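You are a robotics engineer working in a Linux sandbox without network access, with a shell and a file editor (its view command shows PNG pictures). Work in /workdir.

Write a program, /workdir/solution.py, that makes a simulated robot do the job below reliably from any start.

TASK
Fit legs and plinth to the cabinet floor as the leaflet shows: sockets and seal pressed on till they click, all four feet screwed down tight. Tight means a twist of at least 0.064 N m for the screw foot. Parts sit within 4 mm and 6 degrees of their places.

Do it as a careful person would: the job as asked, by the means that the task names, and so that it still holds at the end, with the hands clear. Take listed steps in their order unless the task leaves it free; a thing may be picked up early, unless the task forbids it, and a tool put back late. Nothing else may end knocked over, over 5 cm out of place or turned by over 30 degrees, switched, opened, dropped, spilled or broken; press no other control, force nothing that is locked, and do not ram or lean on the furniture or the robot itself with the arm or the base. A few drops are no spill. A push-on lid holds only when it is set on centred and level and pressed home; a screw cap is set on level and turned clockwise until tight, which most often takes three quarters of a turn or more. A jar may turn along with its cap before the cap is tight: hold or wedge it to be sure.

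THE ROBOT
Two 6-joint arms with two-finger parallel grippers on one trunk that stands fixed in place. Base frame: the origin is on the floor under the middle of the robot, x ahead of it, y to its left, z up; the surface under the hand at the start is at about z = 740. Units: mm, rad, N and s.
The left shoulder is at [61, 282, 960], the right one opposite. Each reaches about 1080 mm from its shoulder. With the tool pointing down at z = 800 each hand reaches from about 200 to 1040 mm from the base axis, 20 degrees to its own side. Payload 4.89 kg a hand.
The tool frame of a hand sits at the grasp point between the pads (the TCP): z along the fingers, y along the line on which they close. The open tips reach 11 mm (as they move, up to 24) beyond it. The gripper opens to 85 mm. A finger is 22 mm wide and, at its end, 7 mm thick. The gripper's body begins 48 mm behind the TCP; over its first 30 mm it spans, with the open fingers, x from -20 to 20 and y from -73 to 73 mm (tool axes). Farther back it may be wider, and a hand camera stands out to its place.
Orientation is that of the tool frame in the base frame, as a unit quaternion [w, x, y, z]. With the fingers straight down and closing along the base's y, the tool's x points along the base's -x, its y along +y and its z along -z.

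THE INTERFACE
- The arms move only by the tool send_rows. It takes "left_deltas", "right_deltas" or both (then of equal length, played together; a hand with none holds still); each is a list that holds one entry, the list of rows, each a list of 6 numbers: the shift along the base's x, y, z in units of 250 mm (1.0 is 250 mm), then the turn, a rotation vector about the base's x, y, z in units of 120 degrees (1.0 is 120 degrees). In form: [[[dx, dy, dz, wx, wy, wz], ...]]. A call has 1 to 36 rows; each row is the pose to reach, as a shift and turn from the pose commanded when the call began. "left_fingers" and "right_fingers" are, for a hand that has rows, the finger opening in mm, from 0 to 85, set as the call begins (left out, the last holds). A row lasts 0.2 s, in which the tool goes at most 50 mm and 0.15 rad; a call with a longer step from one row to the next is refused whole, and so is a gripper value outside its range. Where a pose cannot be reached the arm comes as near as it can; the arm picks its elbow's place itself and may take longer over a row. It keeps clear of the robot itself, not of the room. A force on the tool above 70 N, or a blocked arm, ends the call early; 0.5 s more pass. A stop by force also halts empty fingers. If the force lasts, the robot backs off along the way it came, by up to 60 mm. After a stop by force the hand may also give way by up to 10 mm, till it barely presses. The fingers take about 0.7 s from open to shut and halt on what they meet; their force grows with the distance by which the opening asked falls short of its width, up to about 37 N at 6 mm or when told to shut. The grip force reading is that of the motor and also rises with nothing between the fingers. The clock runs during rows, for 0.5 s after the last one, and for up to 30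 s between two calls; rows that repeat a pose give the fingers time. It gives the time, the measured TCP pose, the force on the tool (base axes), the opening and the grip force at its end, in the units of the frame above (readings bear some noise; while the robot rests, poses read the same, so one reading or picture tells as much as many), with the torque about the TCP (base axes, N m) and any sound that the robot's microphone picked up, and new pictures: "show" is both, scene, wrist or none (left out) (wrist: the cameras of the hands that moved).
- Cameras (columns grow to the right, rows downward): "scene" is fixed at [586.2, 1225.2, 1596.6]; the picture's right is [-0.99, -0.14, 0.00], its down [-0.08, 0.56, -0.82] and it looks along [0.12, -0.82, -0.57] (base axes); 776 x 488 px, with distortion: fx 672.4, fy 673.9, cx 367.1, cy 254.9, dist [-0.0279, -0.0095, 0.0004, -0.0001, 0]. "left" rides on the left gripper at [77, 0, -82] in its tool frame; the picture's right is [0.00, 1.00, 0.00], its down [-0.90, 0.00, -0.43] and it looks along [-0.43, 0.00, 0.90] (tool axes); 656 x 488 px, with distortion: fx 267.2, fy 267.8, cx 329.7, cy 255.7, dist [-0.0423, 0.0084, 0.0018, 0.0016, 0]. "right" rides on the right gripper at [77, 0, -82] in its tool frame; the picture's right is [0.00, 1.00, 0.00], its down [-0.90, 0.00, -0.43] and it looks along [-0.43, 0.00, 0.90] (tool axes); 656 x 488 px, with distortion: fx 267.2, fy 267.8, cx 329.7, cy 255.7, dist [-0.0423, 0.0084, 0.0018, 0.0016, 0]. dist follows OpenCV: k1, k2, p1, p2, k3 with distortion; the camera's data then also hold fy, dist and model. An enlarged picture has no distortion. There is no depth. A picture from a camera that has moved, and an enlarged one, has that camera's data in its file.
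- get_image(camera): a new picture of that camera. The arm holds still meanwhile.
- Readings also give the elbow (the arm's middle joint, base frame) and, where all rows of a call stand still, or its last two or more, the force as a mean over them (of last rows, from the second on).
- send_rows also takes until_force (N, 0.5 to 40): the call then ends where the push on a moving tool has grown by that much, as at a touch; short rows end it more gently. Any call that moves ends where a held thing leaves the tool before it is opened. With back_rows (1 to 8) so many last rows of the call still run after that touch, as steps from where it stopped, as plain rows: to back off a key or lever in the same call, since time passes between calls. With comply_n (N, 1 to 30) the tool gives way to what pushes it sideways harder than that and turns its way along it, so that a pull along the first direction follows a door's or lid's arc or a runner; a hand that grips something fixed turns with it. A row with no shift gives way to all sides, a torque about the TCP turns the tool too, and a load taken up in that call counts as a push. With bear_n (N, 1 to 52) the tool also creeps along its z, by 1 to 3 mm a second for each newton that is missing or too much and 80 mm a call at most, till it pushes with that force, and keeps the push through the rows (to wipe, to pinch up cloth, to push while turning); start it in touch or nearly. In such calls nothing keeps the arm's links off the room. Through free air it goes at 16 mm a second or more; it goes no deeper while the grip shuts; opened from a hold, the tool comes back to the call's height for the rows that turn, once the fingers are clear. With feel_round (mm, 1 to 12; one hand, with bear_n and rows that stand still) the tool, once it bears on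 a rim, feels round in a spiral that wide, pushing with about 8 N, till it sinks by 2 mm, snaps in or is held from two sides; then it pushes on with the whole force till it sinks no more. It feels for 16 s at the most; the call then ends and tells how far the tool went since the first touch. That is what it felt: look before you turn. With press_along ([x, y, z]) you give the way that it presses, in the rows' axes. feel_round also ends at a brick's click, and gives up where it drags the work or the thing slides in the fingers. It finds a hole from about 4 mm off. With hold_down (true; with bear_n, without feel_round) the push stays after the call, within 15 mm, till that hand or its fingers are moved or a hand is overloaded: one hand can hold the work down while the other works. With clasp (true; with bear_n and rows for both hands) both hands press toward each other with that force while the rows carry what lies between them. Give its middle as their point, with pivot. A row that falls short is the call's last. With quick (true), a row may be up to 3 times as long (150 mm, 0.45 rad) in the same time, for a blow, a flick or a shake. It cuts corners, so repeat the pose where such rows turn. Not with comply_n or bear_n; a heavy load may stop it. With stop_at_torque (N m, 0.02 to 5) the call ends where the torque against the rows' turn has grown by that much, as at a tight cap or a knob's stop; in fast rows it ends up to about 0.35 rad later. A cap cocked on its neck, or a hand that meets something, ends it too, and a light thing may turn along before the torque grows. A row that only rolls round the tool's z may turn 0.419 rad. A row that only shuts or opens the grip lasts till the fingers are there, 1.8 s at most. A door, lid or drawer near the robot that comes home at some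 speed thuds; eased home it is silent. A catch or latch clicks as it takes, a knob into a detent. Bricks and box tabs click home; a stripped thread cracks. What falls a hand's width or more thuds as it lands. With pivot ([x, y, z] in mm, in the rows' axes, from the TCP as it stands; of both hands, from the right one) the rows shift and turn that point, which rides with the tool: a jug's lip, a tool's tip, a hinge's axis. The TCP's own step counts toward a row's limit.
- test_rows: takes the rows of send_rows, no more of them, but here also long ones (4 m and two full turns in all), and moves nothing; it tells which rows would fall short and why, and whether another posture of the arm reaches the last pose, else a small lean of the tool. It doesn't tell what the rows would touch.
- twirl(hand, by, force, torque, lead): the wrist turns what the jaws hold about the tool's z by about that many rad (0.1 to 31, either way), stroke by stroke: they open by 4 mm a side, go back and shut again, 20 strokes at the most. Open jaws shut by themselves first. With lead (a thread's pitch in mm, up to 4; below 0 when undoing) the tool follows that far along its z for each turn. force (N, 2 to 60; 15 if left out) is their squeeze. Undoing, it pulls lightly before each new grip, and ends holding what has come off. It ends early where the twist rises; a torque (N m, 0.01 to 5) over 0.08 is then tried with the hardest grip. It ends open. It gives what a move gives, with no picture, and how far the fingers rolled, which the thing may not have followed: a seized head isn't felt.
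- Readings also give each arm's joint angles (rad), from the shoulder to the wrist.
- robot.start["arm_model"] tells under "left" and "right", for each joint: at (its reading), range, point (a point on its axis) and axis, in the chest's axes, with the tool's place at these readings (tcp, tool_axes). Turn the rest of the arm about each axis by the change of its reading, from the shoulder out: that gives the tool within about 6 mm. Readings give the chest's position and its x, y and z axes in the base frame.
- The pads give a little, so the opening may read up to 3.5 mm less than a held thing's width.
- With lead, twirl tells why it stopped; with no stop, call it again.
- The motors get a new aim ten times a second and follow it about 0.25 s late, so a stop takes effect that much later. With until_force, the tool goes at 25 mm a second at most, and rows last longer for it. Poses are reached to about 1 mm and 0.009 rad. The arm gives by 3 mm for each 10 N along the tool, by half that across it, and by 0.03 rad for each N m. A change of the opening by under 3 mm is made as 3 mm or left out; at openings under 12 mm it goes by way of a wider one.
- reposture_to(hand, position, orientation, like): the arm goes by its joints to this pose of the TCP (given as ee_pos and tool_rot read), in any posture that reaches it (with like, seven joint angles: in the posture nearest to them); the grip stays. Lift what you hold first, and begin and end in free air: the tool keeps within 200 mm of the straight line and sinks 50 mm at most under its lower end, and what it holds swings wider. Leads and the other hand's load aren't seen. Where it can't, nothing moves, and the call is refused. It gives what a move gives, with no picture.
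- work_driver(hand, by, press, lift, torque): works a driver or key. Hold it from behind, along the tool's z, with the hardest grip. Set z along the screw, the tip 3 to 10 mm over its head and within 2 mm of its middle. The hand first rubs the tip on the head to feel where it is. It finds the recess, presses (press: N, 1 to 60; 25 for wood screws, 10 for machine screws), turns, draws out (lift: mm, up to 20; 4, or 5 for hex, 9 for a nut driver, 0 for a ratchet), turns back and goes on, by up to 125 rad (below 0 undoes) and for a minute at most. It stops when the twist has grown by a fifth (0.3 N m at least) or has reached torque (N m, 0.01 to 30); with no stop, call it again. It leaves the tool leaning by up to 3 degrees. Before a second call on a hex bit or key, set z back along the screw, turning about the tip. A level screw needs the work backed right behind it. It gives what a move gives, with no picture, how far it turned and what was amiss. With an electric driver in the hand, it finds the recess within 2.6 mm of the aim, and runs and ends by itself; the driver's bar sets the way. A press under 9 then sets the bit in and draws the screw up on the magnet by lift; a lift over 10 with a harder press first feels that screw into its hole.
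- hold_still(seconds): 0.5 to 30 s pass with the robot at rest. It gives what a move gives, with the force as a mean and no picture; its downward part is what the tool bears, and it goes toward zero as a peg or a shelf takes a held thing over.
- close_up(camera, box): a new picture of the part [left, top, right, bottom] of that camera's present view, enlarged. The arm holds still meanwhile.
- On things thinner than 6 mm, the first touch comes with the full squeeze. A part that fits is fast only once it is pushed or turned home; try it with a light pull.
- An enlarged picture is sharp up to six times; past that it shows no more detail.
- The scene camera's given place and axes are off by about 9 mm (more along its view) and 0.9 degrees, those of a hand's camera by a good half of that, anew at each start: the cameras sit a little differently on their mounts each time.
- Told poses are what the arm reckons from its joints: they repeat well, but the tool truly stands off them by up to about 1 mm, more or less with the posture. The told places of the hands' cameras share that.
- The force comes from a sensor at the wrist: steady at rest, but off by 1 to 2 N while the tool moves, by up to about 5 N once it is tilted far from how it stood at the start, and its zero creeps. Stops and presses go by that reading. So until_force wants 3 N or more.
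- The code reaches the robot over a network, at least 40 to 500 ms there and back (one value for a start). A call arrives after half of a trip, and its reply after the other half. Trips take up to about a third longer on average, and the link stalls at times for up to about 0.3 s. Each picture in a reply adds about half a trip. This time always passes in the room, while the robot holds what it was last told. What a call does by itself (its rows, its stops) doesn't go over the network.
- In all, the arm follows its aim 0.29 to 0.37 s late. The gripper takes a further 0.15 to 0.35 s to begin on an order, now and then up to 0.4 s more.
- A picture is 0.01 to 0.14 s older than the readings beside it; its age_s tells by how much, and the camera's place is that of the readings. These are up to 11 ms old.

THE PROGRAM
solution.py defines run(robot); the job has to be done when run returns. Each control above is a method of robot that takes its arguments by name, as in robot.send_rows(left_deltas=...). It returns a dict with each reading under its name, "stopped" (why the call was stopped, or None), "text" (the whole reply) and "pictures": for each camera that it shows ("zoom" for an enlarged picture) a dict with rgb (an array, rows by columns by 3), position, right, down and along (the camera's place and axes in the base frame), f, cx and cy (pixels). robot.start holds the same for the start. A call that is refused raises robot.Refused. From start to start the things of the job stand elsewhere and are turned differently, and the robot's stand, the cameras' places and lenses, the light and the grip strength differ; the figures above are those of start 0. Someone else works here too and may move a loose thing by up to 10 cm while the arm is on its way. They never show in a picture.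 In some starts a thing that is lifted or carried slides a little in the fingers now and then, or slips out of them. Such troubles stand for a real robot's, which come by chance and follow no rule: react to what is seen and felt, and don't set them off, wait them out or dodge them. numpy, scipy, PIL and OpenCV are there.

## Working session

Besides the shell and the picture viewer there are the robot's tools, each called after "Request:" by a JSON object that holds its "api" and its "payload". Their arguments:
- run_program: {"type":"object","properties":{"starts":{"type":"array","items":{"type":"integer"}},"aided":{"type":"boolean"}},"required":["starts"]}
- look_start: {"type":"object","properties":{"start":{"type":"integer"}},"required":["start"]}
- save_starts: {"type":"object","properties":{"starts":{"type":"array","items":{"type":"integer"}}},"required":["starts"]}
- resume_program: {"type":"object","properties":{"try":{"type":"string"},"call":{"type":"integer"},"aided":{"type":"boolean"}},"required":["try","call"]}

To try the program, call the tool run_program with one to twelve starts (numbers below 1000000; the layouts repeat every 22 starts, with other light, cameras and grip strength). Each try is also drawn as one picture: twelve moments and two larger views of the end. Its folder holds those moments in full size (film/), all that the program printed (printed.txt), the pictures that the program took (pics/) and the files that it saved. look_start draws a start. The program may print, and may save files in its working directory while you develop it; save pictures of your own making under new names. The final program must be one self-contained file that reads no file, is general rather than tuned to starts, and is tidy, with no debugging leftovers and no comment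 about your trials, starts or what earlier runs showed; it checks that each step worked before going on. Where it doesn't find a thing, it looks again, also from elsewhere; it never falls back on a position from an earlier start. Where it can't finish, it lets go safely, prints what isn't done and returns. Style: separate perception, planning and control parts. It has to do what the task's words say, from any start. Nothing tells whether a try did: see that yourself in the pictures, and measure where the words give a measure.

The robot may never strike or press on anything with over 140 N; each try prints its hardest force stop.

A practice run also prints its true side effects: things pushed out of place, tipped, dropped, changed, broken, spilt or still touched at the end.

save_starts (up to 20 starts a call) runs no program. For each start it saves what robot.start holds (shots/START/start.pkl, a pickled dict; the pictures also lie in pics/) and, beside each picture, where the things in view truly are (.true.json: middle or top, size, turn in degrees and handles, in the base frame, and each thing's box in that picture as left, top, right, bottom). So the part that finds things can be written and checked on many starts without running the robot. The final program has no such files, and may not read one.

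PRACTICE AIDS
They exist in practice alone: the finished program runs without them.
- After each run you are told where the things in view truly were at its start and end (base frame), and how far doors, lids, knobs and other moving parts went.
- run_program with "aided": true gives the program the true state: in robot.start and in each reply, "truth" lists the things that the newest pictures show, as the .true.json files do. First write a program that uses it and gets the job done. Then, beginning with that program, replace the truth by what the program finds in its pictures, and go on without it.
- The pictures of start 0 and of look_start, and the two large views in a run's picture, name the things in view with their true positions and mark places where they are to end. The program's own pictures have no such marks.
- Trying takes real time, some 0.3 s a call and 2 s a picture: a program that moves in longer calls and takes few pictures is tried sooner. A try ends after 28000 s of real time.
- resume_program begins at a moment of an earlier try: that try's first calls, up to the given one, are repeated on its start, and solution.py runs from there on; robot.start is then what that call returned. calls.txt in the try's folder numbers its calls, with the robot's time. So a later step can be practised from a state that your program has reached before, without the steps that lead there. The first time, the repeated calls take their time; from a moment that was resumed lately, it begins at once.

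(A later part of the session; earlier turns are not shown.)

View /tmp/s.png

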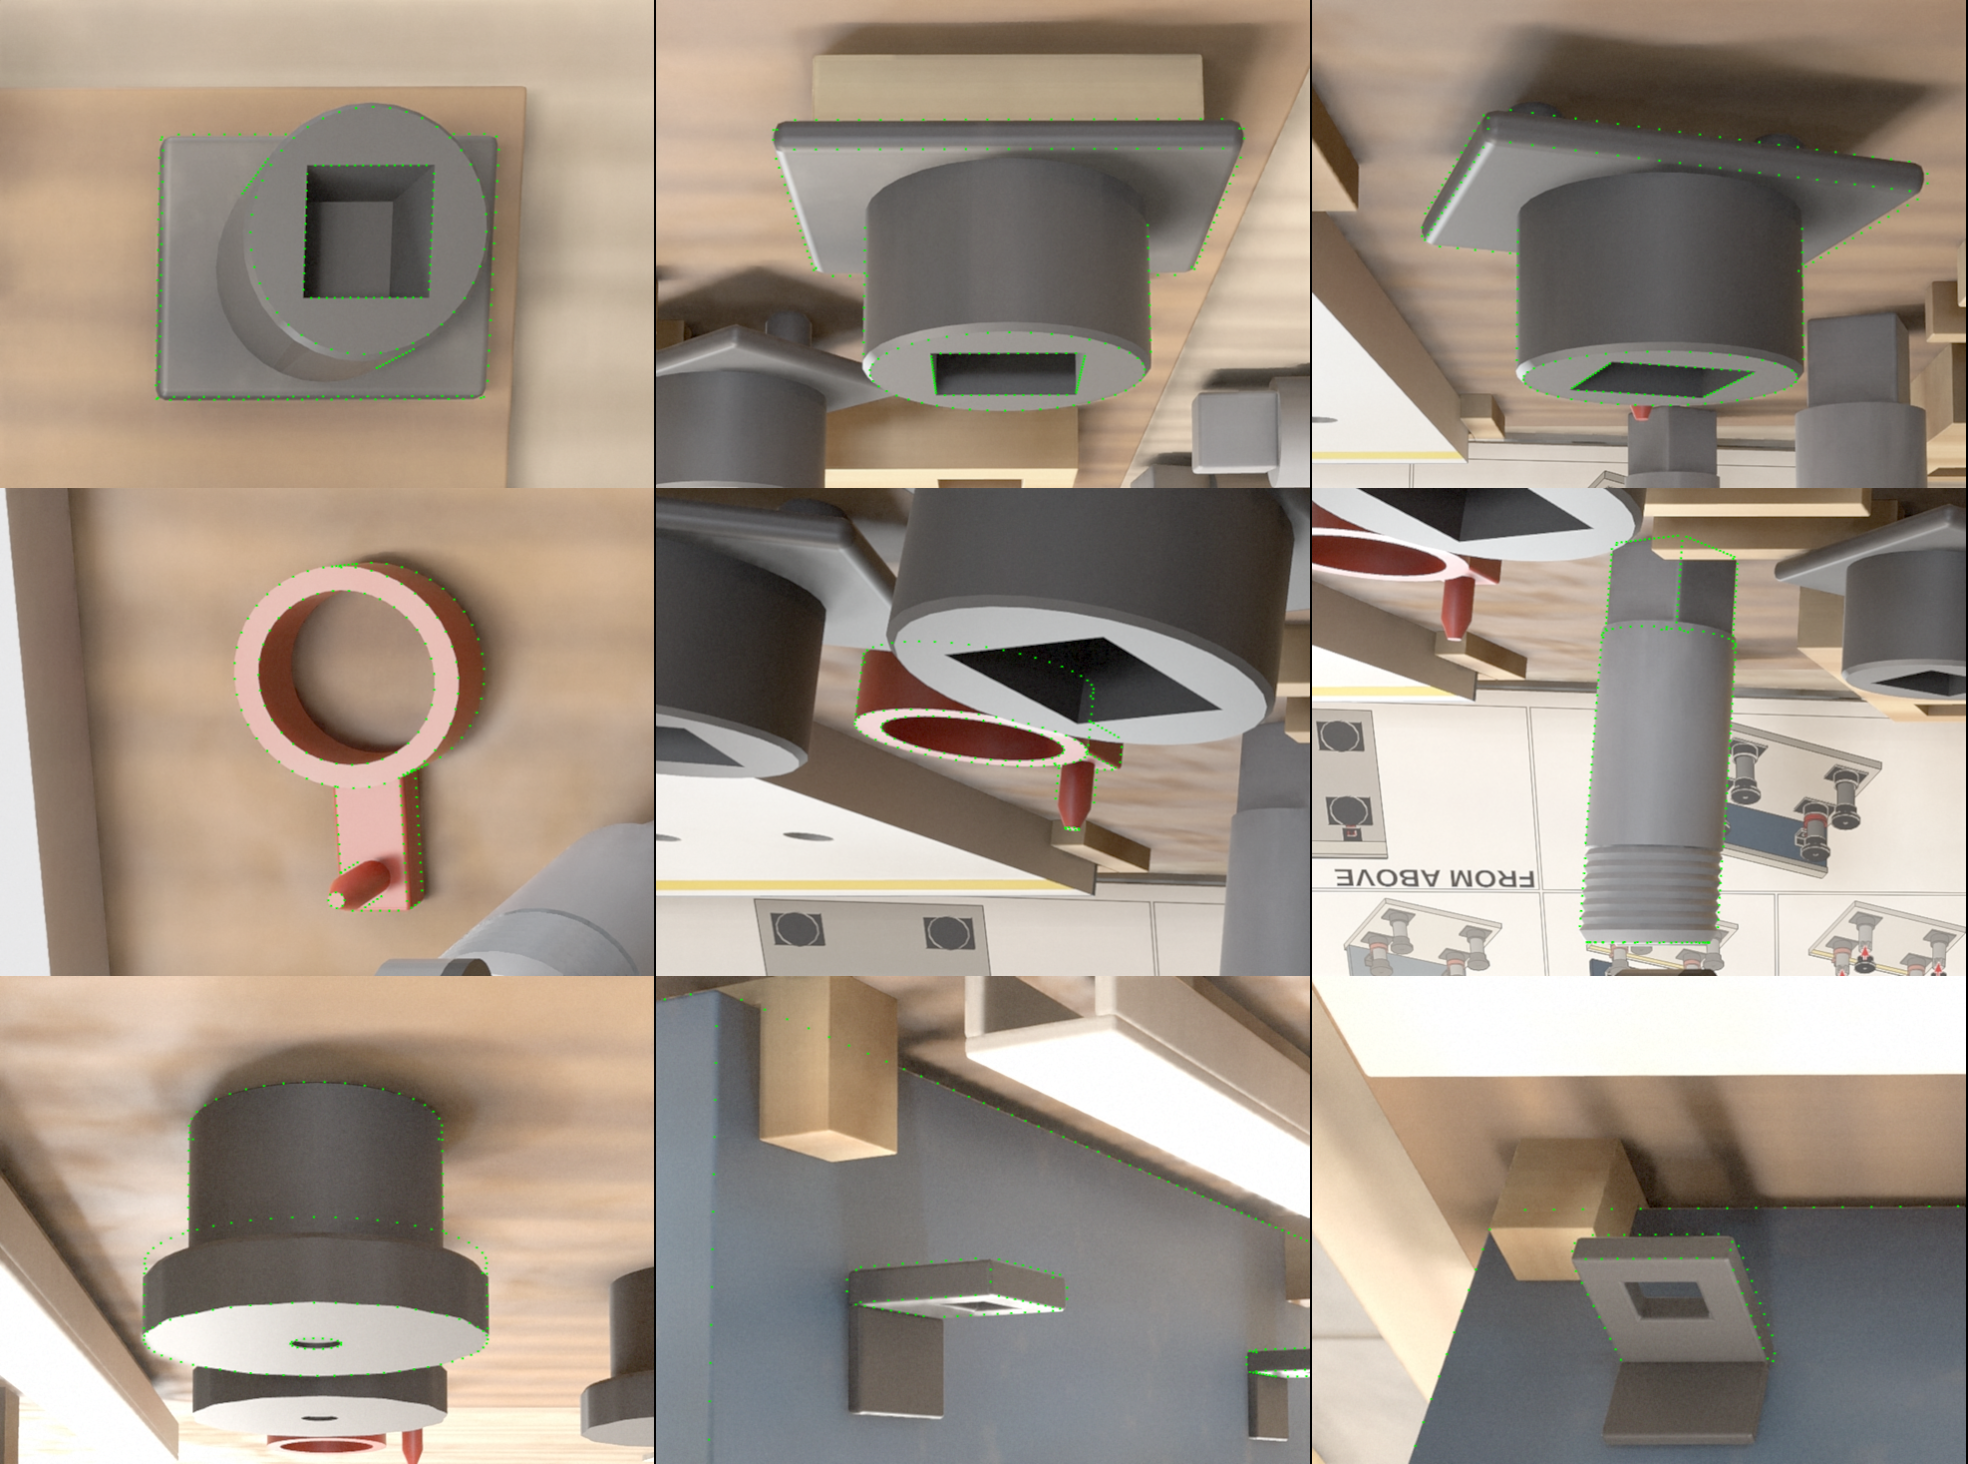

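```bash
cd /workdir && ls && ls src dev && wc -l src/* && cat src/a_geometry.py
```

```text
dev
pics
runs
shots
solution.py
src
start0
dev:
base.py
build.py
cal1.py
cam.py
corr0.npy
data.py
job_survey.py
kin.py
lib.py
listtruth.py
meas.py
rec.py
sheet.py
test_find.py

src:
a_geometry.py
b_perception.py
c_planning.py
d_control.py
  451 src/a_geometry.py
  459 src/b_perception.py
   83 src/c_planning.py
   91 src/d_control.py
 1084 total
"""Fit the legs and the plinth to a cabinet floor, in the order of the leaflet.

The file has five parts: geometry (shapes of the kit and of the robot), perception (finding
things in pictures), planning (grasps, regrasps and paths), control (moving the arms) and the
job itself. Lengths are in mm, and a pose is a 4 x 4 matrix.
"""
import functools
import heapq
import itertools
from dataclasses import dataclass

import cv2
import numpy as np
from scipy import ndimage, optimize
from scipy.spatial.transform import Rotation

# ======================================================================================
# Geometry
# ======================================================================================

inv = np.linalg.inv
norm = np.linalg.norm
UP = np.array([0.0, 0.0, 1.0])


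def shift(x=0.0, y=0.0, z=0.0):
    pose = np.eye(4)
    pose[:3, 3] = x, y, z
    return pose


def spin(rotvec):
    pose = np.eye(4)
    pose[:3, :3] = Rotation.from_rotvec(rotvec).as_matrix()
    return pose


def turn(axis, degrees):
    return spin(np.radians(degrees) * np.eye(3)["xyz".index(axis)])


def apply(pose, points):
    """Points (M, 3) carried by one pose, or by each of a stack of poses."""
    return points @ np.swapaxes(pose[..., :3, :3], -1, -2) + pose[..., None, :3, 3]


def nudge(pose, twist, about):
    """The pose shifted by twist[:3] and turned by twist[3:] about a point."""
    return shift(*(about + twist[:3])) @ spin(twist[3:]) @ shift(*-about) @ pose


def turn_between(a, b):
    """Rotation vector, in base axes, that takes the axes of pose a to those of pose b."""
    return Rotation.from_matrix(b[:3, :3] @ a[:3, :3].T).as_rotvec()


def blend(a, b, share):
    pose = spin(share * turn_between(a, b)) @ a
    pose[:3, 3] = a[:3, 3] + share * (b[:3, 3] - a[:3, 3])
    return pose


def heading(pose):
    return np.degrees(np.arctan2(pose[1, 0], pose[0, 0]))


def lean(pose):
    return np.degrees(np.arccos(np.clip(pose[..., 2, 2], -1, 1)))


def grid(*axes):
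    return np.stack(np.meshgrid(*axes, indexing="ij"), -1).reshape(-1, len(axes))


def spaced(low, high, step):
    return np.linspace(low, high, int(np.ceil(abs(high - low) / step)) + 1)


def circle(radius, step):
    angles = spaced(0, 2 * np.pi, min(step / radius, 0.8))[:-1]
    return np.c_[np.cos(angles), np.sin(angles), np.zeros(len(angles))]


class Solids:
    """A set of boxes and round rods, each with a frame of its own."""

    def __init__(self, frames=(), halves=(), rounds=()):
        self.frames = np.reshape(frames, (-1, 4, 4)).astype(float)
        self.halves = np.reshape(halves, (-1, 3)).astype(float)
        self.rounds = np.array(rounds, bool)

    def __add__(self, other):
        return Solids(np.concatenate([self.frames, other.frames]),
                      np.concatenate([self.halves, other.halves]),
                      np.concatenate([self.rounds, other.rounds]))

    def __iter__(self):
        return zip(self.frames, self.halves, self.rounds)

    def moved(self, pose):
        return Solids(pose @ self.frames, self.halves, self.rounds)

    def grown(self, by):
        return Solids(self.frames, self.halves + by, self.rounds)

    def local(self, points):
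        return (points - self.frames[:, None, :3, 3]) @ self.frames[:, :3, :3]

    def distances(self, points):
        """Signed distance of each point (columns) from each solid (rows)."""
        p = np.abs(self.local(points))
        p[self.rounds, :, 0] = np.hypot(p[self.rounds, :, 0], p[self.rounds, :, 1])
        p[self.rounds, :, 1] = -1e6
        p -= self.halves[:, None]
        return norm(np.maximum(p, 0), axis=2) + np.minimum(p.max(2), 0)

    def distance(self, points):
        return self.distances(points).min(0, initial=1e3)

    def near(self, point, reach):
        keep = self.distances(point[None])[:, 0] < reach
        return Solids(self.frames[keep], self.halves[keep], self.rounds[keep])

    def hide(self, points, eye):
        """Which of the points these solids hide from the eye."""
        start = self.local(points)
        way = self.local(eye[None]) - start
        way[np.abs(way) < 1e-9] = 1e-9
        a, b = (-self.halves[:, None] - start) / way, (self.halves[:, None] - start) / way
        enter, leave = np.minimum(a, b), np.maximum(a, b)
        s, w = start[self.rounds, :, :2], way[self.rounds, :, :2]
        square = (w * w).sum(2)
        middle = -(s * w).sum(2) / square
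        chord = middle ** 2 - ((s * s).sum(2) - self.halves[self.rounds, :1] ** 2) / square
        chord = np.sign(chord) * np.sqrt(np.abs(chord))
        enter[self.rounds, :, :2] = (middle - chord)[..., None]
        leave[self.rounds, :, :2] = (middle + chord)[..., None]
        return (np.maximum(enter.max(2), 0) < np.minimum(leave.min(2), 1)).any(0)

    def corners(self):
        """For each solid, points whose convex hull it is."""
        for frame, half, is_round in self:
            if is_round:
                ring = circle(1, 0.4)
                unit = np.r_[ring + UP, ring - UP]
            else:
                unit = grid((-1, 1), (-1, 1), (-1, 1))
            yield apply(frame, unit * half)

    def skin(self, step):
        """Points spread over the outer surface."""
        found = []
        for frame, half, is_round in self:
            if is_round:
                ring = circle(half[0], step) * half[0]
                points = np.concatenate([ring + UP * z for z in spaced(-half[2], half[2], step)]
                                        + [np.array([UP, -UP]) * half[2]])
            else:
                points = grid(*(spaced(-h, h, step) for h in half))
                points = points[(np.abs(points) > half - 1e-6).any(1)]
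            found.append(apply(frame, points))
        points = np.concatenate(found)
        return points[self.distance(points) > -0.5]


def box(x0, x1, y0, y1, z0, z1):
    low, high = np.array([x0, y0, z0]), np.array([x1, y1, z1])
    return Solids(shift(*(low + high) / 2), np.abs(high - low) / 2, [False])


def rod(radius, z0, z1, x=0.0, y=0.0):
    return Solids(shift(x, y, (z0 + z1) / 2), [radius, radius, (z1 - z0) / 2], [True])


def rod_between(a, b, radius):
    way = (b - a) / norm(b - a)
    frame = shift(*a)
    frame[:3, :3] = Rotation.align_vectors(way, UP)[0].as_matrix()
    return rod(radius, 0, norm(b - a)).moved(frame)


def joined(solids):
    return sum(solids, Solids())


def line_edge(a, b, step=3.0):
    """Edge samples are rows of a point and the direction of the edge there."""
    a, b = np.array(a, float), np.array(b, float)
    count = max(2, int(norm(b - a) / step))
    points = a + np.outer((np.arange(count) + 1) / (count + 1), b - a)
    return np.c_[points, np.tile((b - a) / norm(b - a), (count, 1))]


def round_edge(radius, z, x=0.0, y=0.0, step=3.0):
    ring = circle(radius, step)
    return np.c_[ring * radius + (x, y, z), np.cross(UP, ring)]


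def square_edge(x0, x1, y0, y1, z, step=3.0):
    ends = [(x0, y0, z), (x1, y0, z), (x1, y1, z), (x0, y1, z)]
    return np.concatenate([line_edge(ends[i - 1], ends[i], step) for i in range(4)])


def box_edges(x0, x1, y0, y1, z0, z1, step=3.0):
    posts = [line_edge((x, y, z0), (x, y, z1), step) for x in (x0, x1) for y in (y0, y1)]
    return np.concatenate(posts + [square_edge(x0, x1, y0, y1, z, step) for z in (z0, z1)])


class Shape:
    """What a kind of thing looks like and what room it takes, in its own frame."""

    def __init__(self, name, tone, solids, edges, barrels=(), folds=1, bore=None, lookalikes=()):
        self.name, self.tone, self.solids = name, tone, solids
        self.edges = np.concatenate(edges)
        self.barrels = barrels        # (x, y, radius, z0, z1) of round walls seen in outline
        self.folds = folds            # turns about z that look the same; 0 if it is round
        self.bore = bore or Solids()  # room inside the solids that is in fact empty
        corners = np.concatenate(list(solids.corners()))
        self.middle = (corners.min(0) + corners.max(0)) / 2
        self.radius = norm(corners - self.middle, axis=1).max()
        self.skin = solids.skin(max(7.0, self.radius / 12))
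        self.round = folds not in (1, 2)
        self.lookalikes = [shift(*self.middle) @ twist @ shift(*-self.middle)
                           for twist in lookalikes]

    def centre(self, pose):
        return apply(pose, self.middle[None])[..., 0, :]

    def differs(self, a, b):
        """How far two poses lie apart, in mm and degrees; the roll of a round thing is ignored."""
        if self.round:
            angle = lean(inv(a) @ b)
        else:
            angle = min(np.degrees(norm(turn_between(a @ twin, b))) for twin in self.twins())
        return norm(self.centre(a) - self.centre(b)), angle

    def twins(self):
        """The turns of the frame that leave the thing as it is."""
        count = self.folds or 12
        return np.array([turn("z", 360 * i / count) for i in range(count)])

    def outline(self, eye):
        """All edge samples for an eye at this place, hidden ones included."""
        found = [self.edges]
        for x, y, radius, z0, z1 in self.barrels:
            away = np.hypot(eye[0] - x, eye[1] - y)
            if away > 1.2 * radius:
                toward, spread = np.arctan2(eye[1] - y, eye[0] - x), np.arccos(radius / away)
                for angle in (toward - spread, toward + spread):
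                    at = x + radius * np.cos(angle), y + radius * np.sin(angle)
                    found.append(line_edge((*at, z0), (*at, z1), 2.0))
        return np.concatenate(found)


# The origin of a part is on its axis at its lower face, and z points up as the part is fitted.
SOCKET = Shape(
    "leg socket", "grey",
    box(-33, 33, -25, 25, 0, 5) + rod(22, 5, 29) + rod(21, 29, 30)
    + rod(4.7, -10, 0, x=-20) + rod(4.7, -10, 0, x=20),
    [box_edges(-32.8, 32.8, -24.8, 24.8, 0.3, 4.7), round_edge(21, 30),
     square_edge(-11.25, 11.25, -11.25, 11.25, 30, 1.5)],
    barrels=[(0, 0, 22, 5, 29)], folds=2, lookalikes=[turn("z", 90)])
TUBE = Shape(
    "leg tube", "grey", box(-11, 11, -11, 11, 0, 24) + rod(16, 24, 98) + rod(14, 98, 100),
    [box_edges(-10.8, 10.8, -10.8, 10.8, 0.2, 24, 1.5), round_edge(16, 24), round_edge(14, 100)],
    barrels=[(0, 0, 16, 24, 78), (0, 0, 15.8, 78, 98)], folds=4,
    lookalikes=[turn("y", end) @ turn("z", roll) for end in (0, 180) for roll in range(0, 90, 18)])
CLIP = Shape(
    "plinth clip", "red",
    rod(21, 0, 14) + box(20, 47, -6.5, 6.5, 0, 8) + rod(4, 8, 19, x=40) + rod(1.5, 19, 24, x=40),
    [round_edge(21, 0), round_edge(21, 14), round_edge(16.5, 14), round_edge(1.5, 24, x=40),
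     box_edges(20, 46.8, -6.3, 6.3, 0.2, 7.8, 2.0)],
    barrels=[(0, 0, 21, 0, 14), (40, 0, 4, 8, 19)], bore=rod(16.5, -20, 34))
FOOT = Shape(
    "screw foot", "grey", rod(20, 0, 22) + rod(26.7, 22, 34),
    [round_edge(20, 0), round_edge(26.7, 22), round_edge(26.7, 34), round_edge(4, 34, step=1.5)],
    barrels=[(0, 0, 20, 0, 22), (0, 0, 26.7, 22, 34)], folds=0)
BOARD = Shape(
    "plinth board", "blue",
    box(-150, 150, -8, 8, 0, 115)
    + joined(box(x - 14, x + 14, 8, 36, 39, 45) + box(x - 14, x + 14, 8, 10, 45, 64)
             for x in (-100, 100)),
    [box_edges(-149.8, 149.8, -7.8, 7.8, 0.2, 114.8, 6.0)]
    + [box_edges(x - 14, x + 14, 8, 36, 39, 45) for x in (-100, 100)])
SEAL = Shape(
    "plinth seal", "white", box(-150, 150, -11.5, 11.5, 0, 14),
    [box_edges(-149.8, 149.8, -11.3, 11.3, 0.2, 13.8, 4.0)], folds=2)

# The floor's origin is the middle of its upper face, with x toward the yellow stripe.
LEGS = [(x, y) for x in (45, -85) for y in (-100, 100)]
HOLES = np.array([(x, y + side, 0.0) for x, y in LEGS for side in (-20, 20)])
STRIPE = (103.5, 118.5)
FLOOR = Shape(
    "cabinet floor", "white", box(-130, 130, -150, 150, -18, 0),
    [square_edge(-130, 130, -150, 150, 0, 10.0)]
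    + [line_edge((x, -150, 0), (x, 150, 0), 12.0) for x in STRIPE]
    + [round_edge(5, 0, x, y) for x, y, _ in HOLES])
LEAFLET = Shape(
    "leaflet", "white", box(0, 297, -210, 210, -130, 0).moved(turn("y", -60)),
    [np.c_[apply(turn("y", -60), e[:, :3]), apply(turn("y", -60), e[:, 3:])]
     for e in [square_edge(0, 297, -210, 210, 0, 10.0)]])

# What stands fixed around the floor, in the floor's frame.
BENCH_Z, TRAY_Z = -30.0, -18.0
BENCH = box(-205, 495, -600, 600, -90, BENCH_Z)
TRAY = box(-165, 165, -445, 445, BENCH_Z, TRAY_Z)
FIXTURES = (
    joined(box(x - 4, x + 4, y - 28, y + 28, TRAY_Z, -6)
           for x in (-141, -109, -56, -24) for y in (300, 400))
    + box(30, 150, 289, 421, TRAY_Z, 5)
    + joined(box(x * 100, x * 141, y * 151, y * 161, TRAY_Z, -7)
             + box(x * 131, x * 141, y * 118, y * 161, TRAY_Z, -7)
             for x in (-1, 1) for y in (-1, 1))
    + joined(box(x - 10, x + 10, y - 5, y + 5, TRAY_Z, 12)
             for x in (-125, 125) for y in (-432, -404)))

# Where each part belongs, in the floor's frame.
SEATS = {
    SOCKET: [shift(x, y, 0) @ turn("z", 90) for x, y in LEGS],
    TUBE: [shift(x, y, 8) for x, y in LEGS],
    CLIP: [shift(x, y, 30) for x, y in LEGS[:2]],
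    FOOT: [shift(x, y, 86) for x, y in LEGS],
    BOARD: [shift(111, 0, 0) @ turn("z", 90)],
    SEAL: [shift(111, 0, 104) @ turn("z", 90)],
}

FINGERS_DOWN = turn("y", 180)
WIDE_OPEN = 85.0


def finger_reach(gap):
    """How far the finger tips reach beyond the TCP; the linkage swings them out as they shut."""
    return 24 - 57.15 * (0.995 - np.sqrt(1 - (gap / 114.3 - 0.1) ** 2))


def slanted_link(y0, z0, y1, z1, half_width, half_thickness):
    length = np.hypot(y1 - y0, z1 - z0)
    link = box(-half_width, half_width, -half_thickness, half_thickness, -5, length + 5)
    return link.moved(shift(0, y0, z0) @ spin([np.arctan2(y0 - y1, z1 - z0), 0, 0]))


@functools.lru_cache(maxsize=None)
def finger_solids(gap):
    """Both fingers with their links, in the tool's frame."""
    tip, pad = finger_reach(gap), gap / 2
    elbow = np.interp(gap, (16, 50, 85), (58, 66, 64)), np.interp(gap, (16, 85), (-68, -86))
    finger = (box(-11, 11, pad, pad + 7, tip - 38, tip)
              + box(-11, 11, pad + 7, pad + 13, tip - 42, tip - 6)
              + box(-14, 14, pad + 2, pad + 33, tip - 57, tip - 40)
              + slanted_link(13, -77, pad + 8, tip - 45, 20, 6)
              + slanted_link(*elbow, pad + 27, tip - 52, 12, 7))
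    return finger + finger.moved(turn("z", 180))


PALM = box(-20, 20, -42, 42, -103, -62) + box(-20, 20, -20, 20, -62, -46)
HAND_BODY = (rod(39, -195, -103) + box(-56, -30, -16, 16, -120, -82)
             + box(-14, 14, -14, 14, -28, 0).moved(shift(77, 0, -82) @ turn("y", -25.5))
             + box(38, 75, -8, 8, -127, -100))


@functools.lru_cache(maxsize=None)
def hand_solids(gap):
    return finger_solids(gap) + PALM + HAND_BODY


@functools.lru_cache(maxsize=None)
def hand_skin(gap):
    """Points on the hand, close together at the finger tips."""
    fingers = finger_solids(gap)
    fine = fingers.skin(7.5)
    coarse = (fingers + PALM + HAND_BODY).skin(20.0)
    return np.r_[fine[fine[:, 2] > finger_reach(gap) - 24], coarse]


class Kinematics:
    """Closed-form kinematics of one arm, with the elbow up and the wrist as at the start."""

    FREE = [0, 1, 3, 4, 5, 6]

    def __init__(self, start, side):
        model = start["arm_model"][side]
        points = np.array(model["point"])[self.FREE]
        axes = np.array(model["axis"])[self.FREE]
        self.sign = 1.0 if side == "left" else -1.0
        self.base = points[0] + start["chest position"]
        self.limits = np.array(model["range"])[self.FREE]
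        across = axes[1] / norm(axes[1])
        steps = np.diff(points, axis=0)
        self.upper, self.fore = norm(np.cross(steps[1:3], across), axis=1)
        self.offset = (points[4] - points[0]) @ across
        self.link = abs(steps[4] @ axes[4])
        self.tool = abs((np.array(model["tcp"]) - points[4]) @ axes[5])

    def solve(self, poses):
        """Joint angles for a stack of poses, and the room (mm) that is left to the arm's reach.

        The room is negative where a pose is out of reach or beyond a joint's range.
        """
        wrist = poses[..., :3, 3] - self.tool * poses[..., :3, 2] - self.base
        radius = np.maximum(np.hypot(wrist[..., 0], wrist[..., 1]), abs(self.offset) + 1)
        head = np.arctan2(wrist[..., 1], wrist[..., 0]) - np.arcsin(self.offset / radius)
        cos, sin = np.cos(head)[..., None], np.sin(head)[..., None]
        ahead = cos * poses[..., 0, :3] + sin * poses[..., 1, :3]
        aside = cos * poses[..., 1, :3] - sin * poses[..., 0, :3]
        axes = np.stack([ahead, aside, poses[..., 2, :3]], -2)
        x, z = axes[..., 0], axes[..., 2]
        bend = np.arccos(np.clip(-self.sign * z[..., 1], -1, 1))
        pitch = np.arctan2(-z[..., 0], -z[..., 2])
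        back = np.stack([-np.cos(pitch), 0 * pitch, np.sin(pitch)], -1)
        roll = np.arctan2((x * np.cross(z, back)).sum(-1), (x * back).sum(-1))
        out = np.sqrt(radius ** 2 - self.offset ** 2) + self.link * back[..., 0]
        high = wrist[..., 2] + self.link * back[..., 2]
        span = np.hypot(out, high)
        elbow = np.arccos(np.clip((span ** 2 - self.upper ** 2 - self.fore ** 2)
                                  / (2 * self.upper * self.fore), -1, 1))
        shoulder = np.arctan2(out, high) - np.arctan2(self.fore * np.sin(elbow),
                                                      self.upper + self.fore * np.cos(elbow))
        joints = np.stack([-self.sign * head, shoulder, elbow, shoulder + elbow - pitch, bend,
                           -self.sign * roll], -1)
        spare = np.minimum(joints - self.limits[:, 0], self.limits[:, 1] - joints)
        allowed = ((np.delete(spare, 2, -1).min(-1) > 0.1) & (np.sin(bend) > 0.3)
                   & (joints[..., 3] > 0.45) & (elbow < 2.5))
        return joints, np.where(allowed, self.upper + self.fore - 0.3 - span, -1e3)

    def chain(self, joints):
        """The tool's pose, and the corners of the arm from the shoulder to the wrist."""
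        q = joints
        frame = shift(*self.base) @ spin([0, 0, -self.sign * q[0]])
        frame = frame @ spin([0, q[1], 0])
        corners = [(frame @ (0, self.offset, 0, 1))[:3]]
        frame = frame @ shift(z=self.upper)
        corners += [(frame @ (0, self.offset, 0, 1))[:3], frame[:3, 3]]
        frame = frame @ spin([0, q[2], 0]) @ shift(z=self.fore)
        corners.append(frame[:3, 3])
        frame = frame @ shift(y=self.offset) @ spin([0, -q[3], 0])
        corners.append(frame[:3, 3])
        frame = frame @ shift(x=self.link) @ spin([self.sign * (q[4] - np.pi / 2), 0, 0])
        corners.append(frame[:3, 3])
        tool = frame @ FINGERS_DOWN @ spin([0, 0, -self.sign * q[5]]) @ shift(z=self.tool)
        corners.append((tool @ (0, 0, -195, 1))[:3])
        return tool, np.array(corners)

    def balls(self, joints):
        """Centres and radii of balls that hold the arm, the hand apart."""
        _, corners = self.chain(joints)
        centres, radii = [], []
        for a, b, count, radius in zip(corners, corners[1:], (6, 3, 8, 3, 3, 2),
                                       (70, 70, 58, 56, 56, 56)):
            centres.append(np.linspace(a, b, count))
            radii += [radius] * count
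        return np.concatenate(centres), np.array(radii, float)
```

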